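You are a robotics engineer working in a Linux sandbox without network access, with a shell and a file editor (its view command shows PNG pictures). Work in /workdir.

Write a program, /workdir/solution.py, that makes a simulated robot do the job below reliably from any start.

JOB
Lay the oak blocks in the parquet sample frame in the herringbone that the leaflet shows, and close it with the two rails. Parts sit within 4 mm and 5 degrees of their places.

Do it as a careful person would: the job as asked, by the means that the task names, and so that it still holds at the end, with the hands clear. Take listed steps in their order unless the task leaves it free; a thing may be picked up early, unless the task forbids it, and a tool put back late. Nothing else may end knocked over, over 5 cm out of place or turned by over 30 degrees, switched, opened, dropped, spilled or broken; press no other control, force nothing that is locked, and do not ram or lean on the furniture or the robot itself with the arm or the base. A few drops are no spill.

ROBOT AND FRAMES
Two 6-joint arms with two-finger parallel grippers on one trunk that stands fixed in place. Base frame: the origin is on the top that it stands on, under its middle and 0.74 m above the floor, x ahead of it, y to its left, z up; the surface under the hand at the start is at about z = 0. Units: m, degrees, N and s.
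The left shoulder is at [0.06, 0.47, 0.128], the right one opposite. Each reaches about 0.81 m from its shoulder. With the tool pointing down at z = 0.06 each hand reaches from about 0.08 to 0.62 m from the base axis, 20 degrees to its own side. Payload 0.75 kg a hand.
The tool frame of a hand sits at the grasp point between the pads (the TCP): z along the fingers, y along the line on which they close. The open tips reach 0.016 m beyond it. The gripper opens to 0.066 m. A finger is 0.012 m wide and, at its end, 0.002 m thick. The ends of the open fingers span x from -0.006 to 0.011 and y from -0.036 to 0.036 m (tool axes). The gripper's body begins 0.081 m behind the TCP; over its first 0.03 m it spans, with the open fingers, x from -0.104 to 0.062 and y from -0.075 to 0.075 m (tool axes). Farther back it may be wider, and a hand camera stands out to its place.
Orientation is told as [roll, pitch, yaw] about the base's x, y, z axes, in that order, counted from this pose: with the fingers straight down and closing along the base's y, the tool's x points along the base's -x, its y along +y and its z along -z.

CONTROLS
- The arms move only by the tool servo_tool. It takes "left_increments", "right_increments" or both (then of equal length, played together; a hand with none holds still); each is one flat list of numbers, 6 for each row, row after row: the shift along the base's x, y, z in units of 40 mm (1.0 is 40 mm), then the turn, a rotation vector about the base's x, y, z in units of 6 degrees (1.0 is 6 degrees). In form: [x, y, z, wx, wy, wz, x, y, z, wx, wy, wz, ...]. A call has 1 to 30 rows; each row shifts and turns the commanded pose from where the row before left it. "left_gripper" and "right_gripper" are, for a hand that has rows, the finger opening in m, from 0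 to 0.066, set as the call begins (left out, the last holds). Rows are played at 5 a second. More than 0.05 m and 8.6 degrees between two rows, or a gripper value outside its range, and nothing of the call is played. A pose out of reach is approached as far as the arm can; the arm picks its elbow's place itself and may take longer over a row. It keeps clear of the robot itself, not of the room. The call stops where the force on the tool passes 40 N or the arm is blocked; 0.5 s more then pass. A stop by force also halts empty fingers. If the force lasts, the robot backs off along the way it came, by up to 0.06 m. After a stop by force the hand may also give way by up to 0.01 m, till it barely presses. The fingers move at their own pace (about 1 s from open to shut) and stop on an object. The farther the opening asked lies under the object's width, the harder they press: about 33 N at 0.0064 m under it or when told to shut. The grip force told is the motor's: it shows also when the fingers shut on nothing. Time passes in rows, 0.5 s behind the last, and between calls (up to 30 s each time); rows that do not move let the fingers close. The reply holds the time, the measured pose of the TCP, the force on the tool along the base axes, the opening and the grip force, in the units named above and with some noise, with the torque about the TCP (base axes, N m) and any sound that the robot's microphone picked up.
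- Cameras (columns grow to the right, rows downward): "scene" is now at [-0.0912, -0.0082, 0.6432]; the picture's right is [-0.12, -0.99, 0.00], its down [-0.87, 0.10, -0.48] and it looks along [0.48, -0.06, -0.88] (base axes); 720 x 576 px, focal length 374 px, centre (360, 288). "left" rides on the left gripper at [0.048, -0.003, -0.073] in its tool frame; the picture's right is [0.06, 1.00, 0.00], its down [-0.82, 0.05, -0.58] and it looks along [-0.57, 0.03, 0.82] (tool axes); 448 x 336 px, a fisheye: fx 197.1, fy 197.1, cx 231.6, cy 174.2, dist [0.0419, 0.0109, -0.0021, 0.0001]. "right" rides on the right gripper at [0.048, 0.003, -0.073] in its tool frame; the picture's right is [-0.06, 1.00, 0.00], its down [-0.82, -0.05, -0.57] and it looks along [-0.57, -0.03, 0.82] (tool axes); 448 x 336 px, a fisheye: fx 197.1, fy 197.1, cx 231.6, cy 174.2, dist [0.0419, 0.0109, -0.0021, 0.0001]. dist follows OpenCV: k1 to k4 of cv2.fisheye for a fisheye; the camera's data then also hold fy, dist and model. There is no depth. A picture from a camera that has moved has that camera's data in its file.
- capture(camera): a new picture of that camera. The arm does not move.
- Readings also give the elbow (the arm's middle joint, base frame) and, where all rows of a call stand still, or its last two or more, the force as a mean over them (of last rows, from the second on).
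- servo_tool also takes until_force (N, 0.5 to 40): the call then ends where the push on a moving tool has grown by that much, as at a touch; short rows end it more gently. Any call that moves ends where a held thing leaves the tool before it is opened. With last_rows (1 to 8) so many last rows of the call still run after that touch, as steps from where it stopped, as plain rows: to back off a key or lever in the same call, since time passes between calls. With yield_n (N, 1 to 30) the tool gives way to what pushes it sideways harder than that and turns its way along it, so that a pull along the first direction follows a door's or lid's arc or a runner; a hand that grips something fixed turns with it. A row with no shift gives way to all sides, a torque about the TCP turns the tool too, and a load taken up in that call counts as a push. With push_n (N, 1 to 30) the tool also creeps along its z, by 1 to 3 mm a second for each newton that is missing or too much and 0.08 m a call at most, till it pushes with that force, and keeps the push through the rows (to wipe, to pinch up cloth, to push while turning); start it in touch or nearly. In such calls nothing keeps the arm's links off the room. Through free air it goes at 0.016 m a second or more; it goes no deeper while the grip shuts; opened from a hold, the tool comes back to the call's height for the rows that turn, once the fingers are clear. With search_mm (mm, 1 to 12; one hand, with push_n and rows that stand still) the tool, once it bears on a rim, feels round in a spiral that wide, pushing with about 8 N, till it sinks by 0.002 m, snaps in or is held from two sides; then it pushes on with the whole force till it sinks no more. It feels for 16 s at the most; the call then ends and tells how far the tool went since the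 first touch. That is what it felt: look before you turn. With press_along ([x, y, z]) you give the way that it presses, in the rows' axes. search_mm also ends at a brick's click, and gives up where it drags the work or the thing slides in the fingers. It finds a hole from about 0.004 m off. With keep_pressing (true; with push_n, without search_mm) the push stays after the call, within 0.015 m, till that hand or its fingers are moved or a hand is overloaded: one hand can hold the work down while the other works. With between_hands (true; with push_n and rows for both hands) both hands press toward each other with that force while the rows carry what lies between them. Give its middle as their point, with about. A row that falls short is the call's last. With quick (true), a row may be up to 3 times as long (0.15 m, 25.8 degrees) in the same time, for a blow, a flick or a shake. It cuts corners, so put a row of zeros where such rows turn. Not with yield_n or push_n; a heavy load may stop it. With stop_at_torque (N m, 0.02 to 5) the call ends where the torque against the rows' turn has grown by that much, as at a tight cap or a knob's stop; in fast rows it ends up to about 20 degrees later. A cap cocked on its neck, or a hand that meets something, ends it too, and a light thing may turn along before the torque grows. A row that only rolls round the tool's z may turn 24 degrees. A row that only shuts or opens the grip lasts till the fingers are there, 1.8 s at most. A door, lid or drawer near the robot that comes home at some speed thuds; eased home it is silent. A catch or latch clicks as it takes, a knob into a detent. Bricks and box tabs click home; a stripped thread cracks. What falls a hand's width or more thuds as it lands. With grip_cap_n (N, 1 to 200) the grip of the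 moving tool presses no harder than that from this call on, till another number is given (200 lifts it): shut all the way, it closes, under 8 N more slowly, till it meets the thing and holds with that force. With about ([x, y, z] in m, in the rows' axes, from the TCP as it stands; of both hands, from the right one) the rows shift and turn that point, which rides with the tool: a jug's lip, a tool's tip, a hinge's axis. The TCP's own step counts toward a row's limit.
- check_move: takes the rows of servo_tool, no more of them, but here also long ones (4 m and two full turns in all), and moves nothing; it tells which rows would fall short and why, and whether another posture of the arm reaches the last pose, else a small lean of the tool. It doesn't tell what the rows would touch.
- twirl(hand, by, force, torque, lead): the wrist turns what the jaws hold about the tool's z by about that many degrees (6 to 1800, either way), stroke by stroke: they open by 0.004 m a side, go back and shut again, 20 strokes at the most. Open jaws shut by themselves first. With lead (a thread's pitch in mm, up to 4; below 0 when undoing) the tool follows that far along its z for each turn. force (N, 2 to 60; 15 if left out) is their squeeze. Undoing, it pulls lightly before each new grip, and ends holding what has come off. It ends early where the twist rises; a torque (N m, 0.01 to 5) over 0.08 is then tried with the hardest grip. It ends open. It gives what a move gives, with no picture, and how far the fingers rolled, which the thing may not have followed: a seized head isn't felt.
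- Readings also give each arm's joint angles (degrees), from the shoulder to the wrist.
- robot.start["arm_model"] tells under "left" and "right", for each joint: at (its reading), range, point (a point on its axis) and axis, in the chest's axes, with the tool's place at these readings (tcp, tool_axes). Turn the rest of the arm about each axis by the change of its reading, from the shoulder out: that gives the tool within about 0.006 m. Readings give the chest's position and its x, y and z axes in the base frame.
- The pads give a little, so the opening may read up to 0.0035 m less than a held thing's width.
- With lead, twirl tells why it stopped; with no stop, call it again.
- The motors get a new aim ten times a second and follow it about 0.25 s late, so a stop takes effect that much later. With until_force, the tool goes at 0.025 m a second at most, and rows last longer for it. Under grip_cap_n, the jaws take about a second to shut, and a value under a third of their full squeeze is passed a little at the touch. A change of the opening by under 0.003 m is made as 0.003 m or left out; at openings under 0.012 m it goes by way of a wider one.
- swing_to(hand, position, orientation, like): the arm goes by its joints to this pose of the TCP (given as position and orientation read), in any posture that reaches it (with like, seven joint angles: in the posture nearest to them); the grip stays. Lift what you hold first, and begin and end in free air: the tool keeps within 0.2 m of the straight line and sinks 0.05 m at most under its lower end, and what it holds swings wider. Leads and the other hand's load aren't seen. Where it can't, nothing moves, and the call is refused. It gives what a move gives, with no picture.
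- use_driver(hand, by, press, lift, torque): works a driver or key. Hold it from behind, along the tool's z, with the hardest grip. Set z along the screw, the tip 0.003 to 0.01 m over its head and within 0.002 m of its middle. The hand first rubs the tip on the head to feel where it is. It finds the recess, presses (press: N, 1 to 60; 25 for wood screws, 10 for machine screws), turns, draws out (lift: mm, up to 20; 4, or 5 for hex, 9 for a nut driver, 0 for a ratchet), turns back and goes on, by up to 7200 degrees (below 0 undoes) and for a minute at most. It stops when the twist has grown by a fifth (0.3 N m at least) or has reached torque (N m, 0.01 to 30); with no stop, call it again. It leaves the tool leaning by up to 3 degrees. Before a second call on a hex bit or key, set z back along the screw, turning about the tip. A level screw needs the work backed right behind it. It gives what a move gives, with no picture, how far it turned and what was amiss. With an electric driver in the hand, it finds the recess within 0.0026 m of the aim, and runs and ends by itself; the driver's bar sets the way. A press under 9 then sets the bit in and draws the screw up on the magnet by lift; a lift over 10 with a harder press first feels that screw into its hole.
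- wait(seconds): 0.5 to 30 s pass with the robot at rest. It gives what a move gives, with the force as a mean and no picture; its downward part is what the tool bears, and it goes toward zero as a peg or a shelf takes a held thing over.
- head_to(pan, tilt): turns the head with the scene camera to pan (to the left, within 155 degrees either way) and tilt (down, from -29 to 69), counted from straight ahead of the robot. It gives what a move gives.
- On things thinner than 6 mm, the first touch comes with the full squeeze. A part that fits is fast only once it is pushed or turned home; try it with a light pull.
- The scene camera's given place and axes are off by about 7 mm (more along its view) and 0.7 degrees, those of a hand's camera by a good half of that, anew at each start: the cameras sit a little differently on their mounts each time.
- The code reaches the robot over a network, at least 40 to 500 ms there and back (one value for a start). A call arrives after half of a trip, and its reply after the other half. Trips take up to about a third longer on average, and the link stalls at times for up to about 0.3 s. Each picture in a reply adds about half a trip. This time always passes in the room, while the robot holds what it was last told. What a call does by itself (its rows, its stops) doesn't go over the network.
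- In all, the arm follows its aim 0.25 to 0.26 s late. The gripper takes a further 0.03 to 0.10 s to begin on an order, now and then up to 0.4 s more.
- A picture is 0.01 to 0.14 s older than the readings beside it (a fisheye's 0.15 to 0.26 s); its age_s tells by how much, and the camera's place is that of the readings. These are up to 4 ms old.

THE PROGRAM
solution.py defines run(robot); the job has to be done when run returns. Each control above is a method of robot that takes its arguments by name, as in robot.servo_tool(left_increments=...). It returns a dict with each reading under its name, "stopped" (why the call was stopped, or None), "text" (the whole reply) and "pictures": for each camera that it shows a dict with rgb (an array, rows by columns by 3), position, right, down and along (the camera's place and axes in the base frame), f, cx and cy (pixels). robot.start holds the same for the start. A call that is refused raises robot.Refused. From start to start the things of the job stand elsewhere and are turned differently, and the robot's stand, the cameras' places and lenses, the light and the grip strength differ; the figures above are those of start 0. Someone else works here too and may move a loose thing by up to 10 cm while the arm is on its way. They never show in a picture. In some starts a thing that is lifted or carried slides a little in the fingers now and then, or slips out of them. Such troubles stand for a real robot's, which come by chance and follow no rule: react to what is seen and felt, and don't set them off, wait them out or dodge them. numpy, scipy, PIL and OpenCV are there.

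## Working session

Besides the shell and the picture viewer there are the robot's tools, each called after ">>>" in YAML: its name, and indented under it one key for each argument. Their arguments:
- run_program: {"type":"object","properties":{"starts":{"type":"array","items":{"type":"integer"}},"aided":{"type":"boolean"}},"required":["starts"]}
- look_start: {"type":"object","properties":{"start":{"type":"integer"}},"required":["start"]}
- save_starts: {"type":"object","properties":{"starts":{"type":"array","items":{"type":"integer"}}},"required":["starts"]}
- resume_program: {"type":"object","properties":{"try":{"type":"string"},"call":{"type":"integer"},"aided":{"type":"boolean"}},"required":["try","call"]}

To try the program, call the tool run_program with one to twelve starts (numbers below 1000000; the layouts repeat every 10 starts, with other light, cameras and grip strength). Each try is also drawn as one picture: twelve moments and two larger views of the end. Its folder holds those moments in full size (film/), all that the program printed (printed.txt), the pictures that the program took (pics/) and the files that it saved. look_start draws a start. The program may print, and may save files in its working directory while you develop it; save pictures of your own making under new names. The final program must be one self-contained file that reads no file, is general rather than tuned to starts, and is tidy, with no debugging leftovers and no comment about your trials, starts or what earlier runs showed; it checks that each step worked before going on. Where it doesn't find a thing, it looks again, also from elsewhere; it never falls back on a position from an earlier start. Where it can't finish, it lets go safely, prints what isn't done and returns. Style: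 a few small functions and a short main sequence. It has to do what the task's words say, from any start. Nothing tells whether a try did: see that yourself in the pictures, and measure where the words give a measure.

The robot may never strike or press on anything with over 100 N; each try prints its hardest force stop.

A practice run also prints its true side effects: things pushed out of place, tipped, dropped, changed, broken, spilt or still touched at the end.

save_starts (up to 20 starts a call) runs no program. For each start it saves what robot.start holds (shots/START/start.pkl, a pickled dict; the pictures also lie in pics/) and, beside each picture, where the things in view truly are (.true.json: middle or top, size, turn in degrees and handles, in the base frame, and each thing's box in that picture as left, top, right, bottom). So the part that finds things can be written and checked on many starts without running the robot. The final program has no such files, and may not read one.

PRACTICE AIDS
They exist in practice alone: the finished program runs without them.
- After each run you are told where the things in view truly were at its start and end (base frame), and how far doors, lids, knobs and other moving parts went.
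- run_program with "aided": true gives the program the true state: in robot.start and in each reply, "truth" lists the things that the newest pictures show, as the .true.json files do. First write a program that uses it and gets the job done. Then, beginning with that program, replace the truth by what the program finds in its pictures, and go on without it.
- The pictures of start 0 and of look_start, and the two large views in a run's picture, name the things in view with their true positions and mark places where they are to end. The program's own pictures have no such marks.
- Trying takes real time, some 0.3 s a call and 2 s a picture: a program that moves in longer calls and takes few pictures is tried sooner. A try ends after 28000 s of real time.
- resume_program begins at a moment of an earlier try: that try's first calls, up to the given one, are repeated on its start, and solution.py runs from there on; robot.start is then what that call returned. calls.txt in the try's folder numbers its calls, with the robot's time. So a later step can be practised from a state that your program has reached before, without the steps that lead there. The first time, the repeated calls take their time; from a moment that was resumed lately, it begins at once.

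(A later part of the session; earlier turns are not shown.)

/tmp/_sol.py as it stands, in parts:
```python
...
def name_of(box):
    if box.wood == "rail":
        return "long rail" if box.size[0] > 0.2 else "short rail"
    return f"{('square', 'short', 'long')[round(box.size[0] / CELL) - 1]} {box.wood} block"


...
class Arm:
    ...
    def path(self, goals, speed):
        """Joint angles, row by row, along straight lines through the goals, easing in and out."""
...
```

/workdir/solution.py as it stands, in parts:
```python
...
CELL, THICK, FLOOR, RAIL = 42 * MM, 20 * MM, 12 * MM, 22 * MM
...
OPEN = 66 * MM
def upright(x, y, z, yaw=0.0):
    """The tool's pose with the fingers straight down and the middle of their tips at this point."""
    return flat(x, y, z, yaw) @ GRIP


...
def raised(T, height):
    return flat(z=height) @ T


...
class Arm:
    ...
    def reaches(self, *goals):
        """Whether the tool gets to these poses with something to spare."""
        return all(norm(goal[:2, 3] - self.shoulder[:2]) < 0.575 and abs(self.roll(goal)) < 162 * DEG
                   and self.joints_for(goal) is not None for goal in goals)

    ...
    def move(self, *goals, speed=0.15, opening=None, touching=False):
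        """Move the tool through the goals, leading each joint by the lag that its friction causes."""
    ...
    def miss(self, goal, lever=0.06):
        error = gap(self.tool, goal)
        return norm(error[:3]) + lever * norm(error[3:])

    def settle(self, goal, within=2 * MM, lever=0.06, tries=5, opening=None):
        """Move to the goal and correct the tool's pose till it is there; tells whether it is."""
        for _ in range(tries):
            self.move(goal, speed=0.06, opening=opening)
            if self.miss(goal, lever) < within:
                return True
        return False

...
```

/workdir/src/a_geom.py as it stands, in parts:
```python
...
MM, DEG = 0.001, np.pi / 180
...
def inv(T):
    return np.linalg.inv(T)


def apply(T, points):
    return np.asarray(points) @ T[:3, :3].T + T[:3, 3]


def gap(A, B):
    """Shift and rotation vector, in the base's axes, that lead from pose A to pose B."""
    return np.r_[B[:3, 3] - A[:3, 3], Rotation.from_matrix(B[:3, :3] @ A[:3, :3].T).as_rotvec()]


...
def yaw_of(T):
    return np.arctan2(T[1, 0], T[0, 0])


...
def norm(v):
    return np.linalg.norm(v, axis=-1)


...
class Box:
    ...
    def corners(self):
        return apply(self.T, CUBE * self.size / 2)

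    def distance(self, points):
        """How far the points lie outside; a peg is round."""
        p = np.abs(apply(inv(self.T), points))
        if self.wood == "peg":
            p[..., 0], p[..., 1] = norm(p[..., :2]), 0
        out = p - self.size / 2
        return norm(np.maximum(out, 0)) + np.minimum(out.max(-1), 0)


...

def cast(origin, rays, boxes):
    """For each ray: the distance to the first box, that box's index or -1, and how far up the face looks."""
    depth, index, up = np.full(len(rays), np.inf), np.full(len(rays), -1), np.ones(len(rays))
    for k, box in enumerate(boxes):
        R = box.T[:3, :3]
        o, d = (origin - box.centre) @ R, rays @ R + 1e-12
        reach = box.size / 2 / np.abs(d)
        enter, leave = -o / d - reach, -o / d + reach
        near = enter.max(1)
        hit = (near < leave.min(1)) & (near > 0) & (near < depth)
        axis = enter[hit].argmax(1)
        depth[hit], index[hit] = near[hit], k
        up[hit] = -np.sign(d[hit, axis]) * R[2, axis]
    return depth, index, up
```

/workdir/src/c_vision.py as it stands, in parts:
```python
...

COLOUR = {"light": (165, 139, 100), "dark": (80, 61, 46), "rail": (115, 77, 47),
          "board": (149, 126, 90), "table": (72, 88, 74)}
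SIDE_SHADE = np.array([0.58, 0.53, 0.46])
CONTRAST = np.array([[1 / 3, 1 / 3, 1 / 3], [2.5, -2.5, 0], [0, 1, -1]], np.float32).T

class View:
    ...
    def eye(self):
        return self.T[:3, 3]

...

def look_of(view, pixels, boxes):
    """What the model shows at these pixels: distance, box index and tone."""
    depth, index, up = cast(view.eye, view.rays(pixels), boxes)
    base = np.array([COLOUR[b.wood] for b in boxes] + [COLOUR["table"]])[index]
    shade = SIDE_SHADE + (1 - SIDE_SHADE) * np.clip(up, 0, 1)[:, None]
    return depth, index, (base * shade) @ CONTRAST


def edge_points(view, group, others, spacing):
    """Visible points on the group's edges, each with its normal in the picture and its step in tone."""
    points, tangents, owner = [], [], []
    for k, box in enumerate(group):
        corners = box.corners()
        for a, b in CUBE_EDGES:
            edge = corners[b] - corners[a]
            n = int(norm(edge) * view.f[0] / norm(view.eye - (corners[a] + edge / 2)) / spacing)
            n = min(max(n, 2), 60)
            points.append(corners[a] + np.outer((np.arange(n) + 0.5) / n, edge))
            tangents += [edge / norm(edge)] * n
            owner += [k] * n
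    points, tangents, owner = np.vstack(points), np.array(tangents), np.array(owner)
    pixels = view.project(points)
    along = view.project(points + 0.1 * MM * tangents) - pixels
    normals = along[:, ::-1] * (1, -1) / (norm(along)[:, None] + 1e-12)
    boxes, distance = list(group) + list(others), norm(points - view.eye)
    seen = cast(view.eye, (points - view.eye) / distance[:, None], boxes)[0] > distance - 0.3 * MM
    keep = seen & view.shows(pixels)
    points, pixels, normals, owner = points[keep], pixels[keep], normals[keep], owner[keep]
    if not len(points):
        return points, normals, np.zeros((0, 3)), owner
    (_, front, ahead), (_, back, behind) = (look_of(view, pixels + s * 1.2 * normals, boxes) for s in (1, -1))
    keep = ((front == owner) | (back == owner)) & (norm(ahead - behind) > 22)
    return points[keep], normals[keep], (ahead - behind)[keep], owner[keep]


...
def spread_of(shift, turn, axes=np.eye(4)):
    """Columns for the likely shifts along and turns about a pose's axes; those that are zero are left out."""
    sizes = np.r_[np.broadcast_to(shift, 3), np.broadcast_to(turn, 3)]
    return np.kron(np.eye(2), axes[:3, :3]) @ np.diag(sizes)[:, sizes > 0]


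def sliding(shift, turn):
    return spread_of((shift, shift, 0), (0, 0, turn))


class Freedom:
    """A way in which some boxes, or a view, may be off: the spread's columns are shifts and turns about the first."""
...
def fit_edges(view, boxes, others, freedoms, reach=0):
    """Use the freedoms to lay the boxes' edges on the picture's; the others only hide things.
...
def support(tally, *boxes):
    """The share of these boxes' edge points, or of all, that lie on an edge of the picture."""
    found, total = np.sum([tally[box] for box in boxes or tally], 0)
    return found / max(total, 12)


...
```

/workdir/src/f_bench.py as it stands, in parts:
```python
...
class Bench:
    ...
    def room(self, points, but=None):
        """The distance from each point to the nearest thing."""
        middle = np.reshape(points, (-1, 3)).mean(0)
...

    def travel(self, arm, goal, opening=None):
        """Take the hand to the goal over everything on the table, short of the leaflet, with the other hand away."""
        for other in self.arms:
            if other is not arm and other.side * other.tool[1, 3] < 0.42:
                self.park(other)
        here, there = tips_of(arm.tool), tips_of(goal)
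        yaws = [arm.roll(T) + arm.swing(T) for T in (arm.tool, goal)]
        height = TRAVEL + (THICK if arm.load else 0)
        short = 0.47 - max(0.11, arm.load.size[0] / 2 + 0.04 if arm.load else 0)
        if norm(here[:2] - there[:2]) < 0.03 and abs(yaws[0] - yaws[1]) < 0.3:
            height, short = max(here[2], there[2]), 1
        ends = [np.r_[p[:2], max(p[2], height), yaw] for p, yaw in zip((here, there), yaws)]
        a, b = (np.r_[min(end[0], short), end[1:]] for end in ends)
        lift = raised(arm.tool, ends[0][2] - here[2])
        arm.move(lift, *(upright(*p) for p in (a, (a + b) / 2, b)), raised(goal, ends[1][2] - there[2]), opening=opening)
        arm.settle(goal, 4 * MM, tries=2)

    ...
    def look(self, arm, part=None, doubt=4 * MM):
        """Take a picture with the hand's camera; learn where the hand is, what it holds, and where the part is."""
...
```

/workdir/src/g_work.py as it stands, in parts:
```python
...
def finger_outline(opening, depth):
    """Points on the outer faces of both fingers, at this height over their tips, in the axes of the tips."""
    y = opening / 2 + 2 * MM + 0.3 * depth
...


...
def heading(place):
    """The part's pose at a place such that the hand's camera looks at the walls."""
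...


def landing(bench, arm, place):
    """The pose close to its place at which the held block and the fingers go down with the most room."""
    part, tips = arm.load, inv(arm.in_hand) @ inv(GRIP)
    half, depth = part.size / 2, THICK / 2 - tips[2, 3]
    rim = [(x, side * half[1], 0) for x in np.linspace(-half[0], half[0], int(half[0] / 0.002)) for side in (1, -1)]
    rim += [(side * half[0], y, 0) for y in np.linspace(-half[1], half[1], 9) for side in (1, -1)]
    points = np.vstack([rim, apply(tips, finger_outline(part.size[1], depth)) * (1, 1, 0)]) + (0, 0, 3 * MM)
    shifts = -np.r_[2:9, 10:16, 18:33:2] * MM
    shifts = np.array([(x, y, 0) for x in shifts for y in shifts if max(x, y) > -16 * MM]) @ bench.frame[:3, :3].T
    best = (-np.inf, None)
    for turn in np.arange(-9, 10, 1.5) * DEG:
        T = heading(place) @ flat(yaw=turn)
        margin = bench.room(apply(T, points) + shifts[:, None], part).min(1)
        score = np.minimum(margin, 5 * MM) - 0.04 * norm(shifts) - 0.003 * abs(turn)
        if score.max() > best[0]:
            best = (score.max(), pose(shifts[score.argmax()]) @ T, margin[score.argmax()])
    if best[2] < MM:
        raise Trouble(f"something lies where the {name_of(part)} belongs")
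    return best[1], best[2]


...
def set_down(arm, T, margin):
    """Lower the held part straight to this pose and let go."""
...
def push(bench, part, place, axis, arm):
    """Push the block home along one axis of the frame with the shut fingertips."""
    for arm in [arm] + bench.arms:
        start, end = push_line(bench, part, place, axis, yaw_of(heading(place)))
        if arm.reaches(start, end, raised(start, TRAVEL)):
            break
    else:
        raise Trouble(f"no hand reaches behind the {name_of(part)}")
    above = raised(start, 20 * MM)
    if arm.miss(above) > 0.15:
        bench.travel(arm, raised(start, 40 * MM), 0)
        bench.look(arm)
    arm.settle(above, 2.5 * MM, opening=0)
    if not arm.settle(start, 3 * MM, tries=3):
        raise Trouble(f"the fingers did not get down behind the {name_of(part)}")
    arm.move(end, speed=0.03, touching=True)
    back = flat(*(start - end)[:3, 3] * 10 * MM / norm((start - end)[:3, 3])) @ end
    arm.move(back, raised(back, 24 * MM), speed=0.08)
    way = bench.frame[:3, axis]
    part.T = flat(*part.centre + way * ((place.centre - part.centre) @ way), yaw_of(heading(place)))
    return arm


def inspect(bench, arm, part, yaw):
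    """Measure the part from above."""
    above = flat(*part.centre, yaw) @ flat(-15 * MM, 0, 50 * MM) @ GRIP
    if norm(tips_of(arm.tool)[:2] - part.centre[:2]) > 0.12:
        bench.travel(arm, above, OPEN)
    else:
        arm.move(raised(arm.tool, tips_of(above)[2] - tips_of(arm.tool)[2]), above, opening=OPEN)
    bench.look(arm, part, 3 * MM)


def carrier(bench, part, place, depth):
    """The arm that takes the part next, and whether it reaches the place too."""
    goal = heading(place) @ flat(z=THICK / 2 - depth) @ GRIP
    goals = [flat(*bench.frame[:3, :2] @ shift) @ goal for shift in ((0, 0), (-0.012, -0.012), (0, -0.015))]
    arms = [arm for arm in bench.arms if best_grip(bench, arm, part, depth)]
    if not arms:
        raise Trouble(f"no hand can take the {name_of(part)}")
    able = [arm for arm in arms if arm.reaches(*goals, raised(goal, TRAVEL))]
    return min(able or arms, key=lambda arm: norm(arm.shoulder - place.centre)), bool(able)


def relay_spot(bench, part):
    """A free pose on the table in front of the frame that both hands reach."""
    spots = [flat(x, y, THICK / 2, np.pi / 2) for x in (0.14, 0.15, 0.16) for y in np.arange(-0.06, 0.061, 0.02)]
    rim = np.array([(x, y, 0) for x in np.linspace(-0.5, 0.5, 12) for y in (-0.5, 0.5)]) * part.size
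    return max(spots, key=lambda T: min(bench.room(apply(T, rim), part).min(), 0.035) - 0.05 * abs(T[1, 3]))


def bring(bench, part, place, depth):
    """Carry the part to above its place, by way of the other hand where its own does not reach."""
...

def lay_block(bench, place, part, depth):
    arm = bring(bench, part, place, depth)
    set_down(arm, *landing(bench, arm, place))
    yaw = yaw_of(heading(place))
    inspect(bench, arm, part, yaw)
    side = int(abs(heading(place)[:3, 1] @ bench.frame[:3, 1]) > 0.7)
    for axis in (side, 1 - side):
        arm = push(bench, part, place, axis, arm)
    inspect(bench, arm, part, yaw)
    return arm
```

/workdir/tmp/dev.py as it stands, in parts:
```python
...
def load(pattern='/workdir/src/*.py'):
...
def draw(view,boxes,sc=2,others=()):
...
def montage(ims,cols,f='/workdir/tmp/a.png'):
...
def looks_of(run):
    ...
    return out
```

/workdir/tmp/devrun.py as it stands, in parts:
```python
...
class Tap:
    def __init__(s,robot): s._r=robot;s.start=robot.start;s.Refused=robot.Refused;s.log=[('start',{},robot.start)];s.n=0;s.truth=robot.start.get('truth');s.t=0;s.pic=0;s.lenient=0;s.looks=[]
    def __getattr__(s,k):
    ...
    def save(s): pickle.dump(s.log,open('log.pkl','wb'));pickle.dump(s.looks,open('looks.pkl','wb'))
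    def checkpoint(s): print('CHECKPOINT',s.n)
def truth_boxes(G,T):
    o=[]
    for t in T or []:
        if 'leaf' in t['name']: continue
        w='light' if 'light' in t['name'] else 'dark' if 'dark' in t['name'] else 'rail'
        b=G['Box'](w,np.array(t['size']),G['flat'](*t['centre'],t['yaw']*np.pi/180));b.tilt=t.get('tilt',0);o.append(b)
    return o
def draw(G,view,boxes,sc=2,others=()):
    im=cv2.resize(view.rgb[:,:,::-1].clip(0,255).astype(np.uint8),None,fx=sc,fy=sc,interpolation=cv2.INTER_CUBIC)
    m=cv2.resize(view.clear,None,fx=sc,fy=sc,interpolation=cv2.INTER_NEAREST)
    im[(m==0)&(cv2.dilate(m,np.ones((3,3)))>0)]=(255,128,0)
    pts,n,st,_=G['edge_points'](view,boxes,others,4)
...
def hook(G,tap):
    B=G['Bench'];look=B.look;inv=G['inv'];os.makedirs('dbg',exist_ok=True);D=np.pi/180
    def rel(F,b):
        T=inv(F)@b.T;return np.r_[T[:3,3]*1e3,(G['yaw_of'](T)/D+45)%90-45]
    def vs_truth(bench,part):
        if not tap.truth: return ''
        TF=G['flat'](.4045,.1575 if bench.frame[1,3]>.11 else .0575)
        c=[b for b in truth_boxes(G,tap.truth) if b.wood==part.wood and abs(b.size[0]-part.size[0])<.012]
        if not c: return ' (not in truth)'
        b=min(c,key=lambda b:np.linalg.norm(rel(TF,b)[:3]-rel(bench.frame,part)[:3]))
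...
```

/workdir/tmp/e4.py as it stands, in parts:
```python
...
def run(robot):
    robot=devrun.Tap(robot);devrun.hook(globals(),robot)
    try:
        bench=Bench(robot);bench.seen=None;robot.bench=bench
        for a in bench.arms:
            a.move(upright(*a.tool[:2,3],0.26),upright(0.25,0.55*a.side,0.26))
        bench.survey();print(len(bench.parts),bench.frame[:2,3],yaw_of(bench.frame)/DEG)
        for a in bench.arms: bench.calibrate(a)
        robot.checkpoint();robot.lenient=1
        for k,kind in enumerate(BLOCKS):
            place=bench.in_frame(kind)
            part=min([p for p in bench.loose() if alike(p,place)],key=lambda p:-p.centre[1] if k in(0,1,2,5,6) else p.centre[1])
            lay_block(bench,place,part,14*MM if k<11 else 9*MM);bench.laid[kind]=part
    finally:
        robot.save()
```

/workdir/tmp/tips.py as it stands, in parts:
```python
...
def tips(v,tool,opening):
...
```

```bash
cd /workdir; python - <<'E'
p='src/c_vision.py';s=open(p).read()
s=s.replace('''COLOUR = {"light": (165, 139, 100), "dark": (80, 61, 46), "rail": (115, 77, 47),
          "board": (149, 126, 90), "table": (72, 88, 74)}
SIDE_SHADE = np.array([0.58, 0.53, 0.46])
''','''COLOUR = {"light": (165, 139, 100), "dark": (86, 65, 49), "rail": (118, 80, 48),
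          "board": (152, 128, 91), "table": (74, 90, 76)}
SHADE = np.array([0.95, 1.03, 1.18])
SKY = np.array([(np.sqrt(u) * np.cos(2.4 * k), np.sqrt(u) * np.sin(2.4 * k), np.sqrt(1 - u))
                for k, u in enumerate(np.linspace(0.03, 0.97, 20))])
''')
old=s[s.index('def look_of('):s.index('def edge_points(')]
new='''def look_of(view, pixels, boxes):
    """What the model shows at these pixels: the box's index, and its tone in the light that gets there."""
    rays = view.rays(pixels)
    depth, index = cast(view.eye, rays, boxes)
    depth = np.minimum(depth, view.eye[2] / np.maximum(-rays[:, 2], 0.01))
    spots = view.eye + rays * (depth[:, None] - 0.2 * MM)
    lit = np.ones((len(spots), len(SKY)), bool)
    for box in boxes:
        near = np.flatnonzero((box.distance(spots) < 0.05) & (spots[:, 2] < box.corners()[:, 2].max()))
        hit = cast(spots[near].repeat(len(SKY), 0), np.tile(SKY, (len(near), 1)), [box])[1]
        lit[near] &= hit.reshape(-1, len(SKY)) < 0
    base = np.array([COLOUR[b.wood] for b in boxes] + [COLOUR["table"]])[index]
    return index, (base * lit.mean(1)[:, None] ** SHADE) @ CONTRAST


'''
s=s.replace(old,new)
s=s.replace("(_, front, ahead), (_, back, behind)","(front, ahead), (back, behind)")
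open(p,'w').write(s)
p='src/a_geom.py';s=open(p).read()
old=s[s.index('def cast('):]
new='''def cast(origin, rays, boxes):
    """For each ray: the distance to the first box, and that box's index or -1."""
    depth, index = np.full(len(rays), np.inf), np.full(len(rays), -1)
    for k, box in enumerate(boxes):
        R = box.T[:3, :3]
        o, d = (origin - box.centre) @ R, rays @ R + 1e-12
        middle, reach = -o / d, box.size / 2 / np.abs(d)
        enter, leave = np.maximum.reduce(list((middle - reach).T)), np.minimum.reduce(list((middle + reach).T))
        hit = (enter < leave) & (enter > 0) & (enter < depth)
        depth[hit], index[hit] = enter[hit], k
    return depth, index
'''
s=s.replace(old,new);open(p,'w').write(s)
E
cat > tmp/t_looks.py <<'E'
import sys; sys.path.insert(0,'tmp')
from dev import *
import time
run=sys.argv[1];sel=list(map(int,sys.argv[2:]));ims=[]
for k,(v,bs,L) in enumerate(looks_of(run)):
    if sel and k not in sel: continue
    t=time.time();fs=[Freedom([v],spread_of(.001,.1*DEG))]+[Freedom([b],sliding(.001,.5*DEG)) for b in bs[3:]]
    tl=fit_edges(v,bs,[],fs);f=L['part'] or L['load']
    print(k,'%.2f/%d'%(support(tl),sum(x[1] for x in tl.values())),(name_of(bs[f]),'%d/%d'%tl[bs[f]],fs[f-2].step[:2]*1e3,np.sqrt(np.diag(fs[f-2].covariance))[:2]*1e3) if f else '','%.2f'%(time.time()-t))
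    if sel: ims.append(draw(v,bs,1.4))
if sel: montage(ims,3)
E
python tmp/t_looks.py 008_start1 | cut -c1-150; python tmp/t_looks.py 008_start1 13 14 22 23 24 27 28 38 39 >/dev/null
```

```text
0 0.97/596  0.07
1 0.98/347  0.06
2 0.96/605  0.08
3 0.98/391  0.06
4 0.97/510  0.08
5 0.97/618  0.07
6 0.95/313  0.06
7 0.97/517  0.05
8 0.99/452  0.06
9 0.97/533  0.07
10 0.97/410 ('long dark block', '128/128', array([-0.05,  0.1 ]), array([0.43, 0.41])) 0.06
11 0.90/269 ('long dark block', '93/113', array([0.06, 0.03]), array([0.46, 0.44])) 0.05
12 0.92/297 ('long dark block', '76/95', array([-0.21, -0.07]), array([0.38, 0.16])) 0.06
13 0.97/401 ('long dark block', '61/62', array([ 0.31, -0.19]), array([0.33, 0.14])) 0.06
14 0.97/407 ('long dark block', '69/71', array([ 0.21, -0.  ]), array([0.3 , 0.12])) 0.06
15 0.94/361 ('short dark block', '125/125', array([0.08, 0.37]), array([0.51, 0.3 ])) 0.08
16 0.97/379 ('short dark block', '151/153', array([0.02, 0.39]), array([0.5, 0.3])) 0.07
17 0.96/293 ('short dark block', '91/95', array([ 0.01, -0.12]), array([0.29, 0.16])) 0.05
18 0.96/436 ('short dark block', '86/89', array([-0.21, -0.48]), array([0.21, 0.19])) 0.05
19 0.96/374 ('short dark block', '55/56', array([-0.08,  0.08]), array([0.21, 0.29])) 0.05
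20 0.94/212 ('square dark block', '92/92', array([0.06, 0.06]), array([0.59, 0.59])) 0.06
21 0.85/201 ('square dark block', '77/108', array([0.03, 0.03]), array([0.59, 0.59])) 0.04
22 0.81/307 ('square dark block', '36/79', array([-0.64, -0.23]), array([0.16, 0.37])) 0.04
23 0.95/490 ('square dark block', '59/66', array([-0.7 , -0.88]), array([0.18, 0.31])) 0.06
24 0.95/428 ('square dark block', '48/55', array([0.03, 0.02]), array([0.16, 0.34])) 0.06
25 0.98/623 ('long light block', '126/126', array([-0.04, -0.27]), array([0.35, 0.32])) 0.08
26 0.97/512 ('long light block', '128/133', array([-0.09, -0.36]), array([0.41, 0.35])) 0.07
27 0.88/344 ('long light block', '102/134', array([-0.07, -0.25]), array([0.14, 0.48])) 0.06
28 0.97/566 ('long light block', '111/111', array([ 0.12, -0.11]), array([0.13, 0.42])) 0.07
29 0.98/518 ('long light block', '110/110', array([ 0.32, -0.12]), array([0.12, 0.42])) 0.07
30 0.98/506 ('long light block', '125/125', array([ 0.01, -0.09]), array([0.31, 0.26])) 0.05
31 0.94/392 ('long light block', '124/132', array([-0.02, -0.14]), array([0.32, 0.27])) 0.05
32 0.90/419 ('long light block', '92/126', array([ 0.23, -0.15]), array([0.17, 0.4 ])) 0.05
33 0.96/647 ('long light block', '107/111', array([-0.01, -0.15]), array([0.15, 0.33])) 0.08
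34 0.96/599 ('long light block', '92/104', array([0.36, 0.08]), array([0.18, 0.33])) 0.08
35 0.96/387 ('long light block', '128/128', array([0.  , 0.22]), array([0.52, 0.38])) 0.07
36 0.96/325 ('long light block', '113/121', array([0.02, 0.35]), array([0.6 , 0.42])) 0.06
37 0.82/433 ('long light block', '68/131', array([ 0.1 , -0.28]), array([0.22, 0.36])) 0.06
38 0.96/619 ('long light block', '107/113', array([ 0.33, -0.1 ]), array([0.17, 0.27])) 0.07
39 0.95/615 ('long light block', '105/115', array([ 0.33, -0.01]), array([0.17, 0.27])) 0.06
40 0.94/404 ('long light block', '132/132', array([0.07, 0.21]), array([0.24, 0.27])) 0.06
41 0.91/303 ('long light block', '104/112', array([0.08, 0.34]), array([0.4 , 0.32])) 0.07
42 0.87/327 ('long light block', '75/109', array([-0.02, -0.32]), array([0.2 , 0.39])) 0.08
```

View /workdir/tmp/a.png

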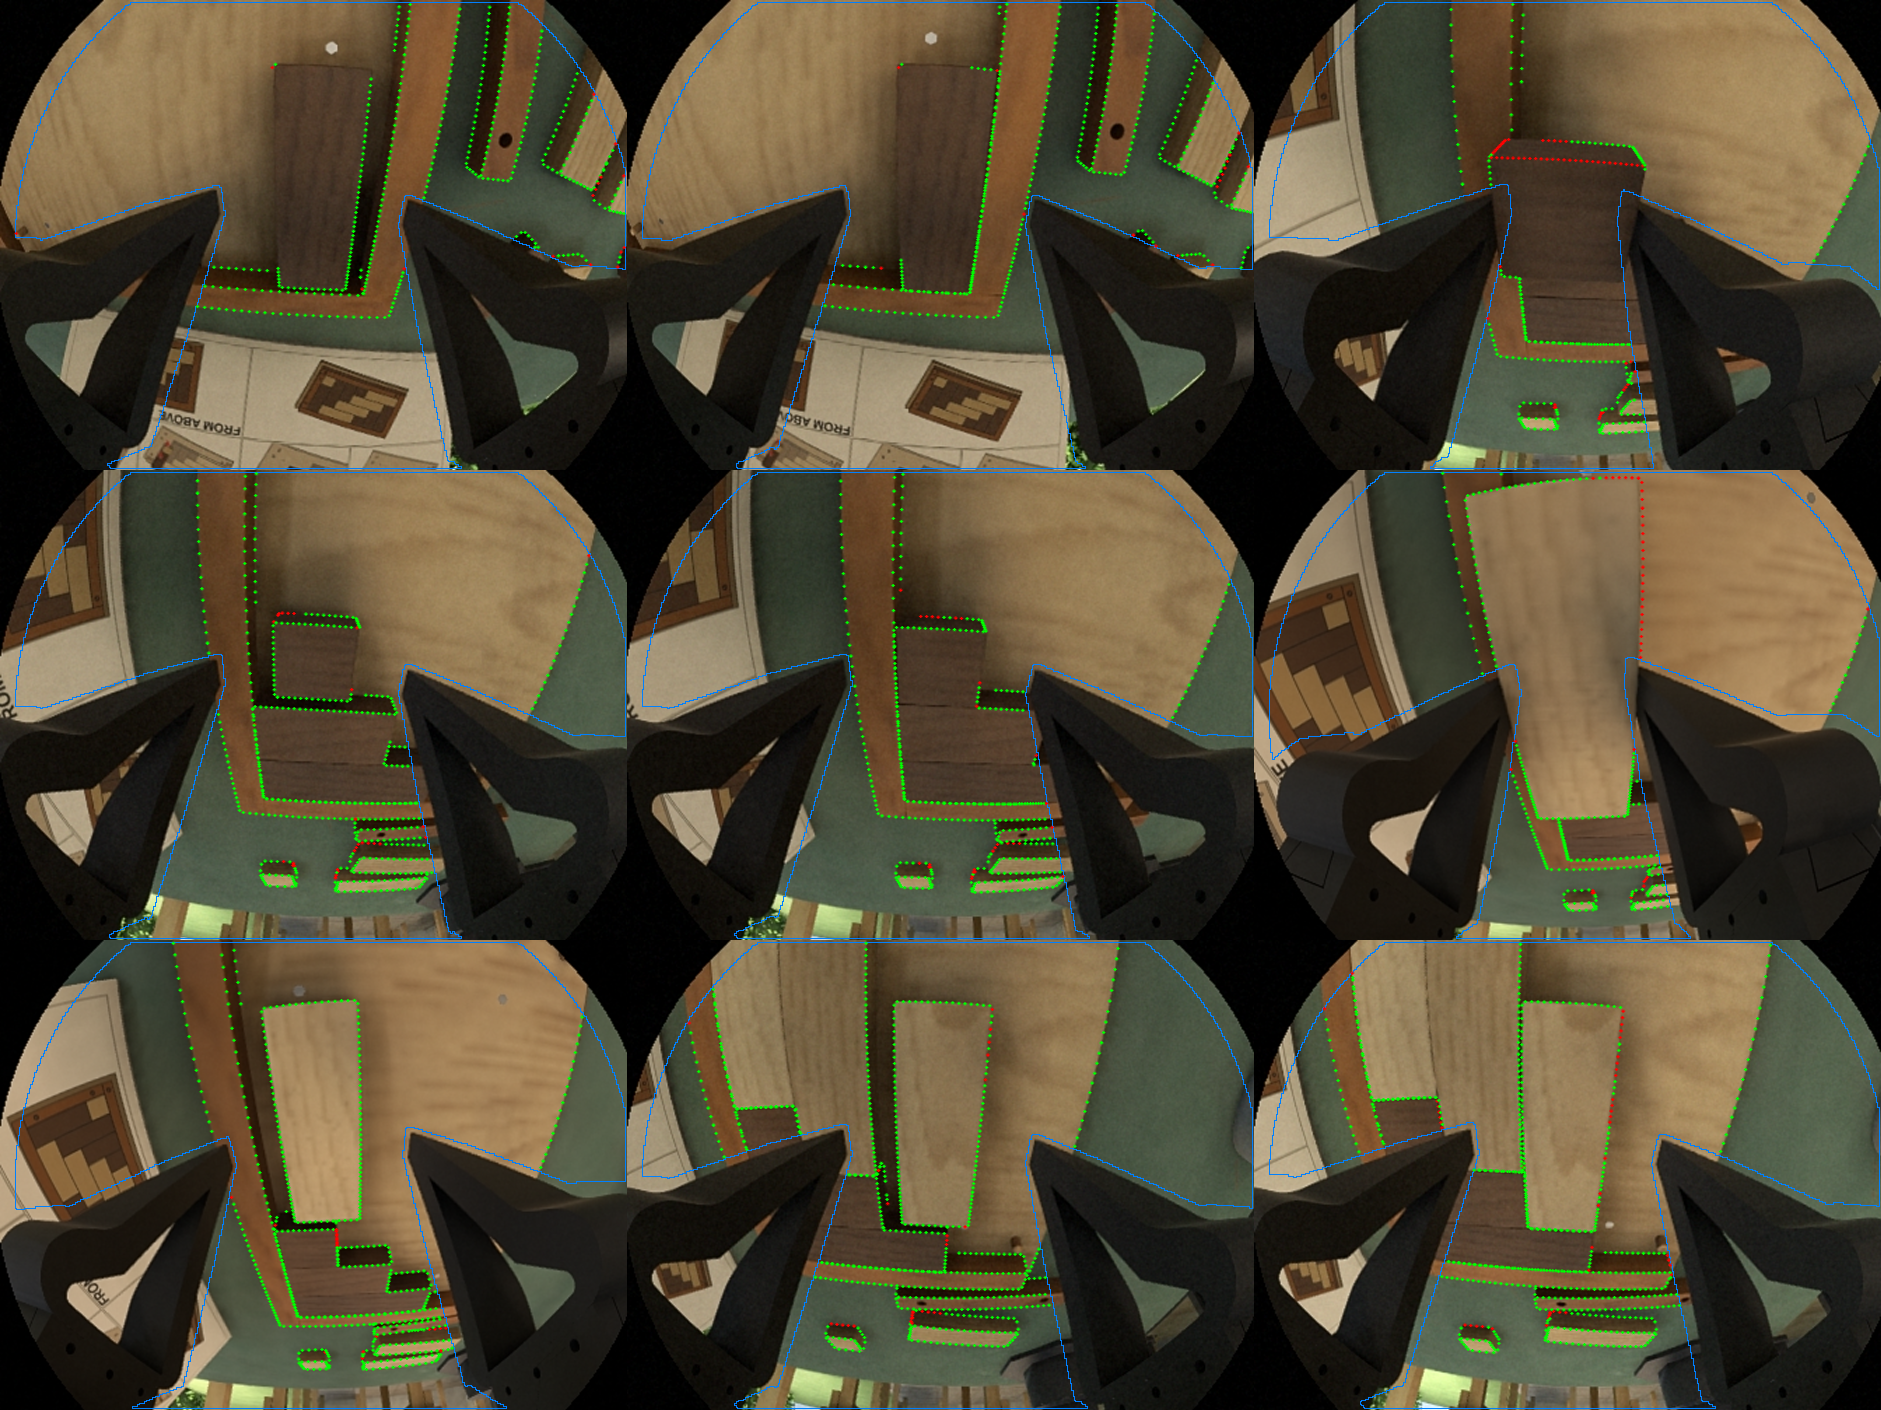

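```bash
cd /workdir
python - <<'E'
p='src/c_vision.py';s=open(p).read()
s=s.replace('''    return index, (base * lit.mean(1)[:, None] ** SHADE) @ CONTRAST
''','''    light = lit.mean(1) * np.interp(depth, (0.085, 0.14), (0.7, 1))
    return index, (base * light[:, None] ** SHADE) @ CONTRAST
''')
open(p,'w').write(s)
p='src/a_geom.py';s=open(p).read()
s=s.replace('''    def distance(self''','''    def section(self):
        """Points all over the box's middle layer, closest along the rim, in its own axes."""
        x, y = (np.linspace(-s / 2, s / 2, 2 * int(s / 0.007) + 1) for s in self.size[:2])
        return np.array([(a, b, 0) for i, a in enumerate(x) for j, b in enumerate(y)
                         if i in (0, len(x) - 1) or j in (0, len(y) - 1) or i % 2 == j % 2 == 0])

    def distance(self''')
open(p,'w').write(s)
p='src/g_work.py';s=open(p).read()
old=s[s.index('    half, depth = part.size / 2'):s.index('    shifts = -np.r_')]
new='''    fingers = apply(tips, finger_outline(part.size[1], THICK / 2 - tips[2, 3])) * (1, 1, 0)
    points = np.vstack([part.section(), fingers]) + (0, 0, 3 * MM)
'''
s=s.replace(old,new)
s=s.replace('''    rim = np.array([(x, y, 0) for x in np.linspace(-0.5, 0.5, 12) for y in (-0.5, 0.5)]) * part.size
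    return max(spots, key=lambda T: min(bench.room(apply(T, rim), part).min(), 0.035) - 0.05 * abs(T[1, 3]))''','''    return max(spots, key=lambda T: min(bench.room(apply(T, part.section()), part).min(), 0.035) - 0.05 * abs(T[1, 3]))''')
old=s[s.index('def inspect('):s.index('def carrier(')]
new='''def inspect(bench, arm, part):
    """Measure a part in the frame from over its outer corner, where both of its free sides show."""
    corner = part.centre - bench.frame[:3, :2] @ (np.abs(bench.frame[:3, :2].T @ part.T[:3, :3]) @ part.size / 2.4)
    above = upright(*corner[:2], 0.075, yaw_of(bench.frame) + 45 * DEG)
    arm = next((a for a in [arm] + bench.arms if a.reaches(above)), arm)
    bench.travel(arm, above, OPEN)
    bench.look(arm, part, 3 * MM)
    return arm


'''
s=s.replace(old,new)
old=s[s.index('def lay_block('):]
new='''def overhang(bench, part, place):
    """How far the part stands out from its place on the two open sides."""
    ours, theirs = (apply(inv(bench.frame), box.corners())[:, :2].min(0) for box in (part, place))
    return theirs - ours


def lay_block(bench, place, part, depth):
    arm = bring(bench, part, place, depth)
    set_down(arm, *landing(bench, arm, place))
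    arm = inspect(bench, arm, part)
    side = int(abs(heading(place)[:3, 1] @ bench.frame[:3, 1]) > 0.7)
    for _ in range(3):
        axes = [axis for axis in (side, 1 - side) if overhang(bench, part, place)[axis] > 0.8 * MM]
        if not axes:
            break
        for axis in axes:
            arm = push(bench, part, place, axis, arm)
        arm = inspect(bench, arm, part)
        print("   overhang", overhang(bench, part, place) * 1e3)
    return arm
'''
s=s.replace(old,new)
s=s.replace('''    if arm.miss(above) > 0.15:
        bench.travel(arm, raised(start, 40 * MM), 0)
        bench.look(arm)
''','''    if norm(gap(arm.tool, above)[:3]) > 0.2:
        bench.travel(arm, raised(start, 40 * MM), OPEN)
        bench.look(arm)
    arm.move(raised(above, 6 * MM), opening=0)
''').replace("arm.settle(above, 2.5 * MM, opening=0)","arm.settle(above, 2.5 * MM)")
open(p,'w').write(s)
p='src/f_bench.py';s=open(p).read()
s=s.replace('''        arm.settle(goal, 4 * MM, tries=2)''','''        if arm.miss(goal) > 5 * MM:
            arm.move(goal, speed=0.1)''')
open(p,'w').write(s)
p='tmp/devrun.py';s=open(p).read()
s=s.replace('''    def checkpoint(s): print('CHECKPOINT',s.n)
''','''    def checkpoint(s):
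        b=s.bench;bx=lambda l:[(x.wood,x.size,x.T) for x in l];P=s.G['PLACES']
        d=dict(start={k:v for k,v in s.start0.items() if k!='pictures'},frame=b.frame,fixed=bx(b.fixed),pegs=bx(b.pegs),parts=bx(b.parts),laid={P.index(k):b.parts.index(v) for k,v in b.laid.items()},
            arms=[dict({k:v for k,v in vars(a).items() if k not in('robot','chain','load')},load=b.parts.index(a.load) if a.load else None) for a in b.arms])
        pickle.dump(d,open('cp%d.pkl'%s.n,'wb'));print('CHECKPOINT',s.n)
    def restore(s,f):
        d=pickle.load(open(f,'rb'));G=s.G;s.start=s.start0=d['start'];b=G['Bench'](s);bx=lambda l:[G['Box'](*x) for x in l]
        b.frame=d['frame'];b.fixed,b.pegs,b.parts=bx(d['fixed']),bx(d['pegs']),bx(d['parts']);b.laid={G['PLACES'][k]:b.parts[v] for k,v in d['laid'].items()}
        for a,e in zip(b.arms,d['arms']):
            vars(a).update(e);a.load=None if e['load'] is None else b.parts[e['load']]
        s.bench=b;return b
''').replace("s.pic=0;","s.pic=0;s.start0=robot.start;").replace("    B=G['Bench'];","    tap.G=G;B=G['Bench'];")
open(p,'w').write(s)
p='tmp/e4.py';s=open(p).read()
s=s.replace(";robot.lenient=1","").replace("bench.laid[kind]=part","bench.laid[kind]=part;robot.checkpoint()")
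open(p,'w').write(s)
E
cat src/*.py tmp/e4.py > solution.py; python tmp/t_looks.py 008_start1 | cut -c1-50 | grep -E "^(11|12|17|21|22|27|32|37|42) "
```

```text
11 0.93/269 ('long dark block', '101/113', array([
12 0.93/293 ('long dark block', '75/92', array([-0
17 0.96/269 ('short dark block', '75/78', array([-
21 0.85/201 ('square dark block', '77/108', array(
22 0.81/311 ('square dark block', '41/84', array([
27 0.97/304 ('long light block', '93/94', array([-
32 0.97/357 ('long light block', '62/64', array([ 
37 0.92/368 ('long light block', '53/66', array([ 
42 0.97/279 ('long light block', '58/61', array([-
```

>>> run_program:
  starts: [1,10]
  aided: true

```text
start 1: the program crashed; ended at 943 s after 505 calls; force stops 0; side effects: parquet block3 is still touched; picture: runs/009_start1/film.png
truly, at the start (base frame, m): long light oak block middle [0.251, 0.305, 0.01], turned -8.0 degrees; long light oak block middle [0.263, -0.289, 0.01], turned 3.0 degrees; long light oak block middle [0.265, 0.37, 0.01], turned 0.0 degrees; square light oak block middle [0.406, 0.357, 0.01], turned 6.0 degrees; square dark oak block middle [0.415, -0.42, 0.01], turned -13.0 degrees; long light oak block middle [0.231, -0.35, 0.01], turned 1.0 degrees; long dark oak block middle [0.259, 0.465, 0.01], turned -21.0 degrees; short dark oak block middle [0.41, 0.277, 0.01], turned -37.0 degrees; short dark oak block middle [0.384, -0.351, 0.01], turned 0.0 degrees; long dark oak block middle [0.261, -0.465, 0.01], turned 28.0 degrees; square dark oak block middle [0.379, 0.478, 0.01], turned 34.0 degrees; long dark oak block middle [0.43, -0.283, 0.01], turned -1.0 degrees; short frame rail middle [0.238, 0.222, 0.01], turned 3.0 degrees; long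 frame rail middle [0.32, -0.211, 0.01], turned 6.0 degrees
truly, at the end (base frame, m): long light oak block middle [0.258, 0.094, 0.022], turned 90.0 degrees; long light oak block middle [0.342, 0.011, 0.022], turned 90.0 degrees; long light oak block middle [0.3, 0.053, 0.022], turned 90.0 degrees; square light oak block middle [0.406, 0.357, 0.039], turned 6.0 degrees; square dark oak block middle [0.258, 0.011, 0.022], turned -90.0 degrees; long light oak block middle [0.383, -0.03, 0.022], turned 90.0 degrees; long dark oak block middle [0.341, 0.137, 0.022], turned 0.0 degrees; short dark oak block middle [0.362, 0.095, 0.022], turned 0.0 degrees; short dark oak block middle [0.279, -0.031, 0.022], turned 0.0 degrees; long dark oak block middle [0.3, -0.072, 0.022], turned 0.0 degrees; square dark oak block middle [0.383, 0.053, 0.022], turned 0.0 degrees; long dark oak block middle [0.341, -0.114, 0.022], turned -180.0 degrees; short frame rail middle [0.238, 0.222, 0.01], turned 3.0 degrees; long frame rail middle [0.32, -0.211, 0.01], turned 6.0 degrees; parquet leaflet middle [0.596, 0.061, 0.133], turned -96.0 degrees
TRUE-PLACE [ 1.5  1.5 35.   0. ] tilt 1 0.2s
442 look62 r  sup 0.95/689 corr [-0.2 -0.   0.4  0.  -0.  -0. ] long dark block 96/119 est-true [-0.1 -0.6  0.  -0. ] TRUE-PLACE [ -4.5 -10.5   0.    0. ] 0.3s
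455 look63 r  sup 0.97/649 corr [ 0.1  0.2  0.3 -0.   0.   0. ] long dark block 94/105 est-true [-0.2 -0.3  0.  -0.1] TRUE-PLACE [0.5 1.5 0.  0. ] 0.2s
   overhang [-0.3 -1.1]
CHECKPOINT 455
459 look64 r  sup 0.89/423 corr [-0.2 -0.   0.1 -0.1 -0.  -0.2] long dark block 122/122 est-true [ 0.4 -1.5  0.  -0.5] 0.1s
465 look65 r  sup 0.92/208 corr [ 0.1 -0.   0.5 -0.  -0.1 -0. ] load 117/123 [ 3.4 -1.  11.9 -0.3  0.2 -0.1] est-true [ 0.2 -1.6  0.3 -0.4] 0.1s
470 look66 r  sup 0.97/242 corr [-0.1  0.2 -0.6 -0.1  0.   0. ] load 69/89 [ 5.5 -0.1 13.1 -0.1 -0.7 -0.5] est-true [-0.6 -1.2 -1.7  0.1] TRUE-PLACE [-0.5  3.5 35.   0. ] 0.2s
479 look67 r  sup 0.97/638 corr [-0.1  0.1  0.2  0.   0.   0. ] long dark block 133/139 est-true [0.4 0.3 0.  0.1] TRUE-PLACE [-11.5  -9.5   0.    7. ] 0.2s
494 look68 r  sup 0.99/557 corr [ 0.1  0.2  0.2 -0.   0.   0. ] long dark block 97/99 est-true [-0.   0.3  0.  -0.1] TRUE-PLACE [-0.5  1.5  0.   0. ] 0.2s
   overhang [ 0.6 -1.6]
CHECKPOINT 494
499 look69 l  sup 1.00/93 corr [ 0.   0.4 -0.2 -0.   0.1  0. ] square light block 93/93 est-true [2.1 2.4 0.  0.3] 0.1s
505 look70 l FAIL sup 0.00/0 corr [ 0.1 -0.1  0.3 -0.1 -0.  -0. ] load 99/106 [ 3.1  0.1 11.6  0.  -1.1 -0.2] est-true [2.3 2.6 0.2 0.2] 0.1s
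Traceback (most recent call last):
  File "solution.py", line 1077, in run
    lay_block(bench,place,part,14*MM if k<11 else 9*MM);bench.laid[kind]=part;robot.checkpoint()
    ~~~~~~~~~^^^^^^^^^^^^^^^^^^^^^^^^^^^^^^^^^^^^^^^^^^
  File "solution.py", line 1050, in lay_block
    arm = bring(bench, part, place, depth)
  File "solution.py", line 1030, in bring
    pick(bench, arm, part, 14 * MM)
    ~~~~^^^^^^^^^^^^^^^^^^^^^^^^^^^
  File "solution.py", line 913, in pick
    bench.look(arm)
    ~~~~~~~~~~^^^^^
  File "/workdir/tmp/devrun.py", line 63, in look2
    r=look(bench,arm,part,*a,**k);ok='';return r
  File "solution.py", line 832, in look
    raise Trouble(f"the {arm.name} camera does not show {'the ' + name_of(part) if part else 'what it should'}")
<run_path>.Trouble: the left camera does not show what it should

start 10: the program crashed; ended at 4 s after 1 calls; force stops 0; side effects: none; picture: runs/009_start10/film.png
truly, at the start (base frame, m): long light oak block middle [0.223, 0.201, 0.01], turned 2.0 degrees; long light oak block middle [0.167, -0.347, 0.01], turned -17.0 degrees; long light oak block middle [0.274, 0.268, 0.01], turned -1.0 degrees; square light oak block middle [0.422, 0.28, 0.01], turned 20.0 degrees; square dark oak block middle [0.469, -0.521, 0.01], turned 5.0 degrees; long light oak block middle [0.259, -0.445, 0.01], turned -13.0 degrees; long dark oak block middle [0.181, 0.346, 0.01], turned 19.0 degrees; short dark oak block middle [0.375, 0.205, 0.01], turned -5.0 degrees; short dark oak block middle [0.41, -0.45, 0.01], turned -12.0 degrees; long dark oak block middle [0.255, -0.538, 0.01], turned -16.0 degrees; square dark oak block middle [0.302, 0.39, 0.01], turned -14.0 degrees; long dark oak block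 middle [0.426, -0.375, 0.01], turned 1.0 degrees; short frame rail middle [0.293, 0.145, 0.01], turned -2.0 degrees; long frame rail middle [0.417, -0.322, 0.01], turned -1.0 degrees; parquet leaflet middle [0.587, 0.013, 0.133], turned -97.0 degrees
truly, at the end (base frame, m): long light oak block middle [0.223, 0.201, 0.01], turned 2.0 degrees; long light oak block middle [0.167, -0.347, 0.01], turned -17.0 degrees; long light oak block middle [0.274, 0.268, 0.01], turned -1.0 degrees; square light oak block middle [0.422, 0.28, 0.01], turned 20.0 degrees; square dark oak block middle [0.469, -0.521, 0.01], turned 5.0 degrees; long light oak block middle [0.259, -0.445, 0.01], turned -13.0 degrees; long dark oak block middle [0.181, 0.346, 0.01], turned 19.0 degrees; short dark oak block middle [0.375, 0.205, 0.01], turned -5.0 degrees; short dark oak block middle [0.41, -0.45, 0.01], turned -12.0 degrees; long dark oak block middle [0.255, -0.538, 0.01], turned -16.0 degrees; square dark oak block middle [0.302, 0.39, 0.01], turned -14.0 degrees; long dark oak block middle [0.426, -0.375, 0.01], turned 1.0 degrees; short frame rail middle [0.293, 0.145, 0.01], turned -2.0 degrees; long frame rail middle [0.417, -0.322, 0.01], turned -1.0 degrees; parquet leaflet middle [0.587, 0.013, 0.133], turned -97.0 degrees
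Traceback (most recent call last):
  File "solution.py", line 1070, in run
    a.move(upright(*a.tool[:2,3],0.26),upright(0.25,0.55*a.side,0.26))
    ~~~~~~^^^^^^^^^^^^^^^^^^^^^^^^^^^^^^^^^^^^^^^^^^^^^^^^^^^^^^^^^^^^
  File "solution.py", line 665, in move
    for q in self.path(goals, speed):
             ~~~~~~~~~^^^^^^^^^^^^^^
  File "solution.py", line 641, in path
    raise Trouble(f"the {self.name} arm does not reach far enough")
<run_path>.Trouble: the right arm does not reach far enough
```

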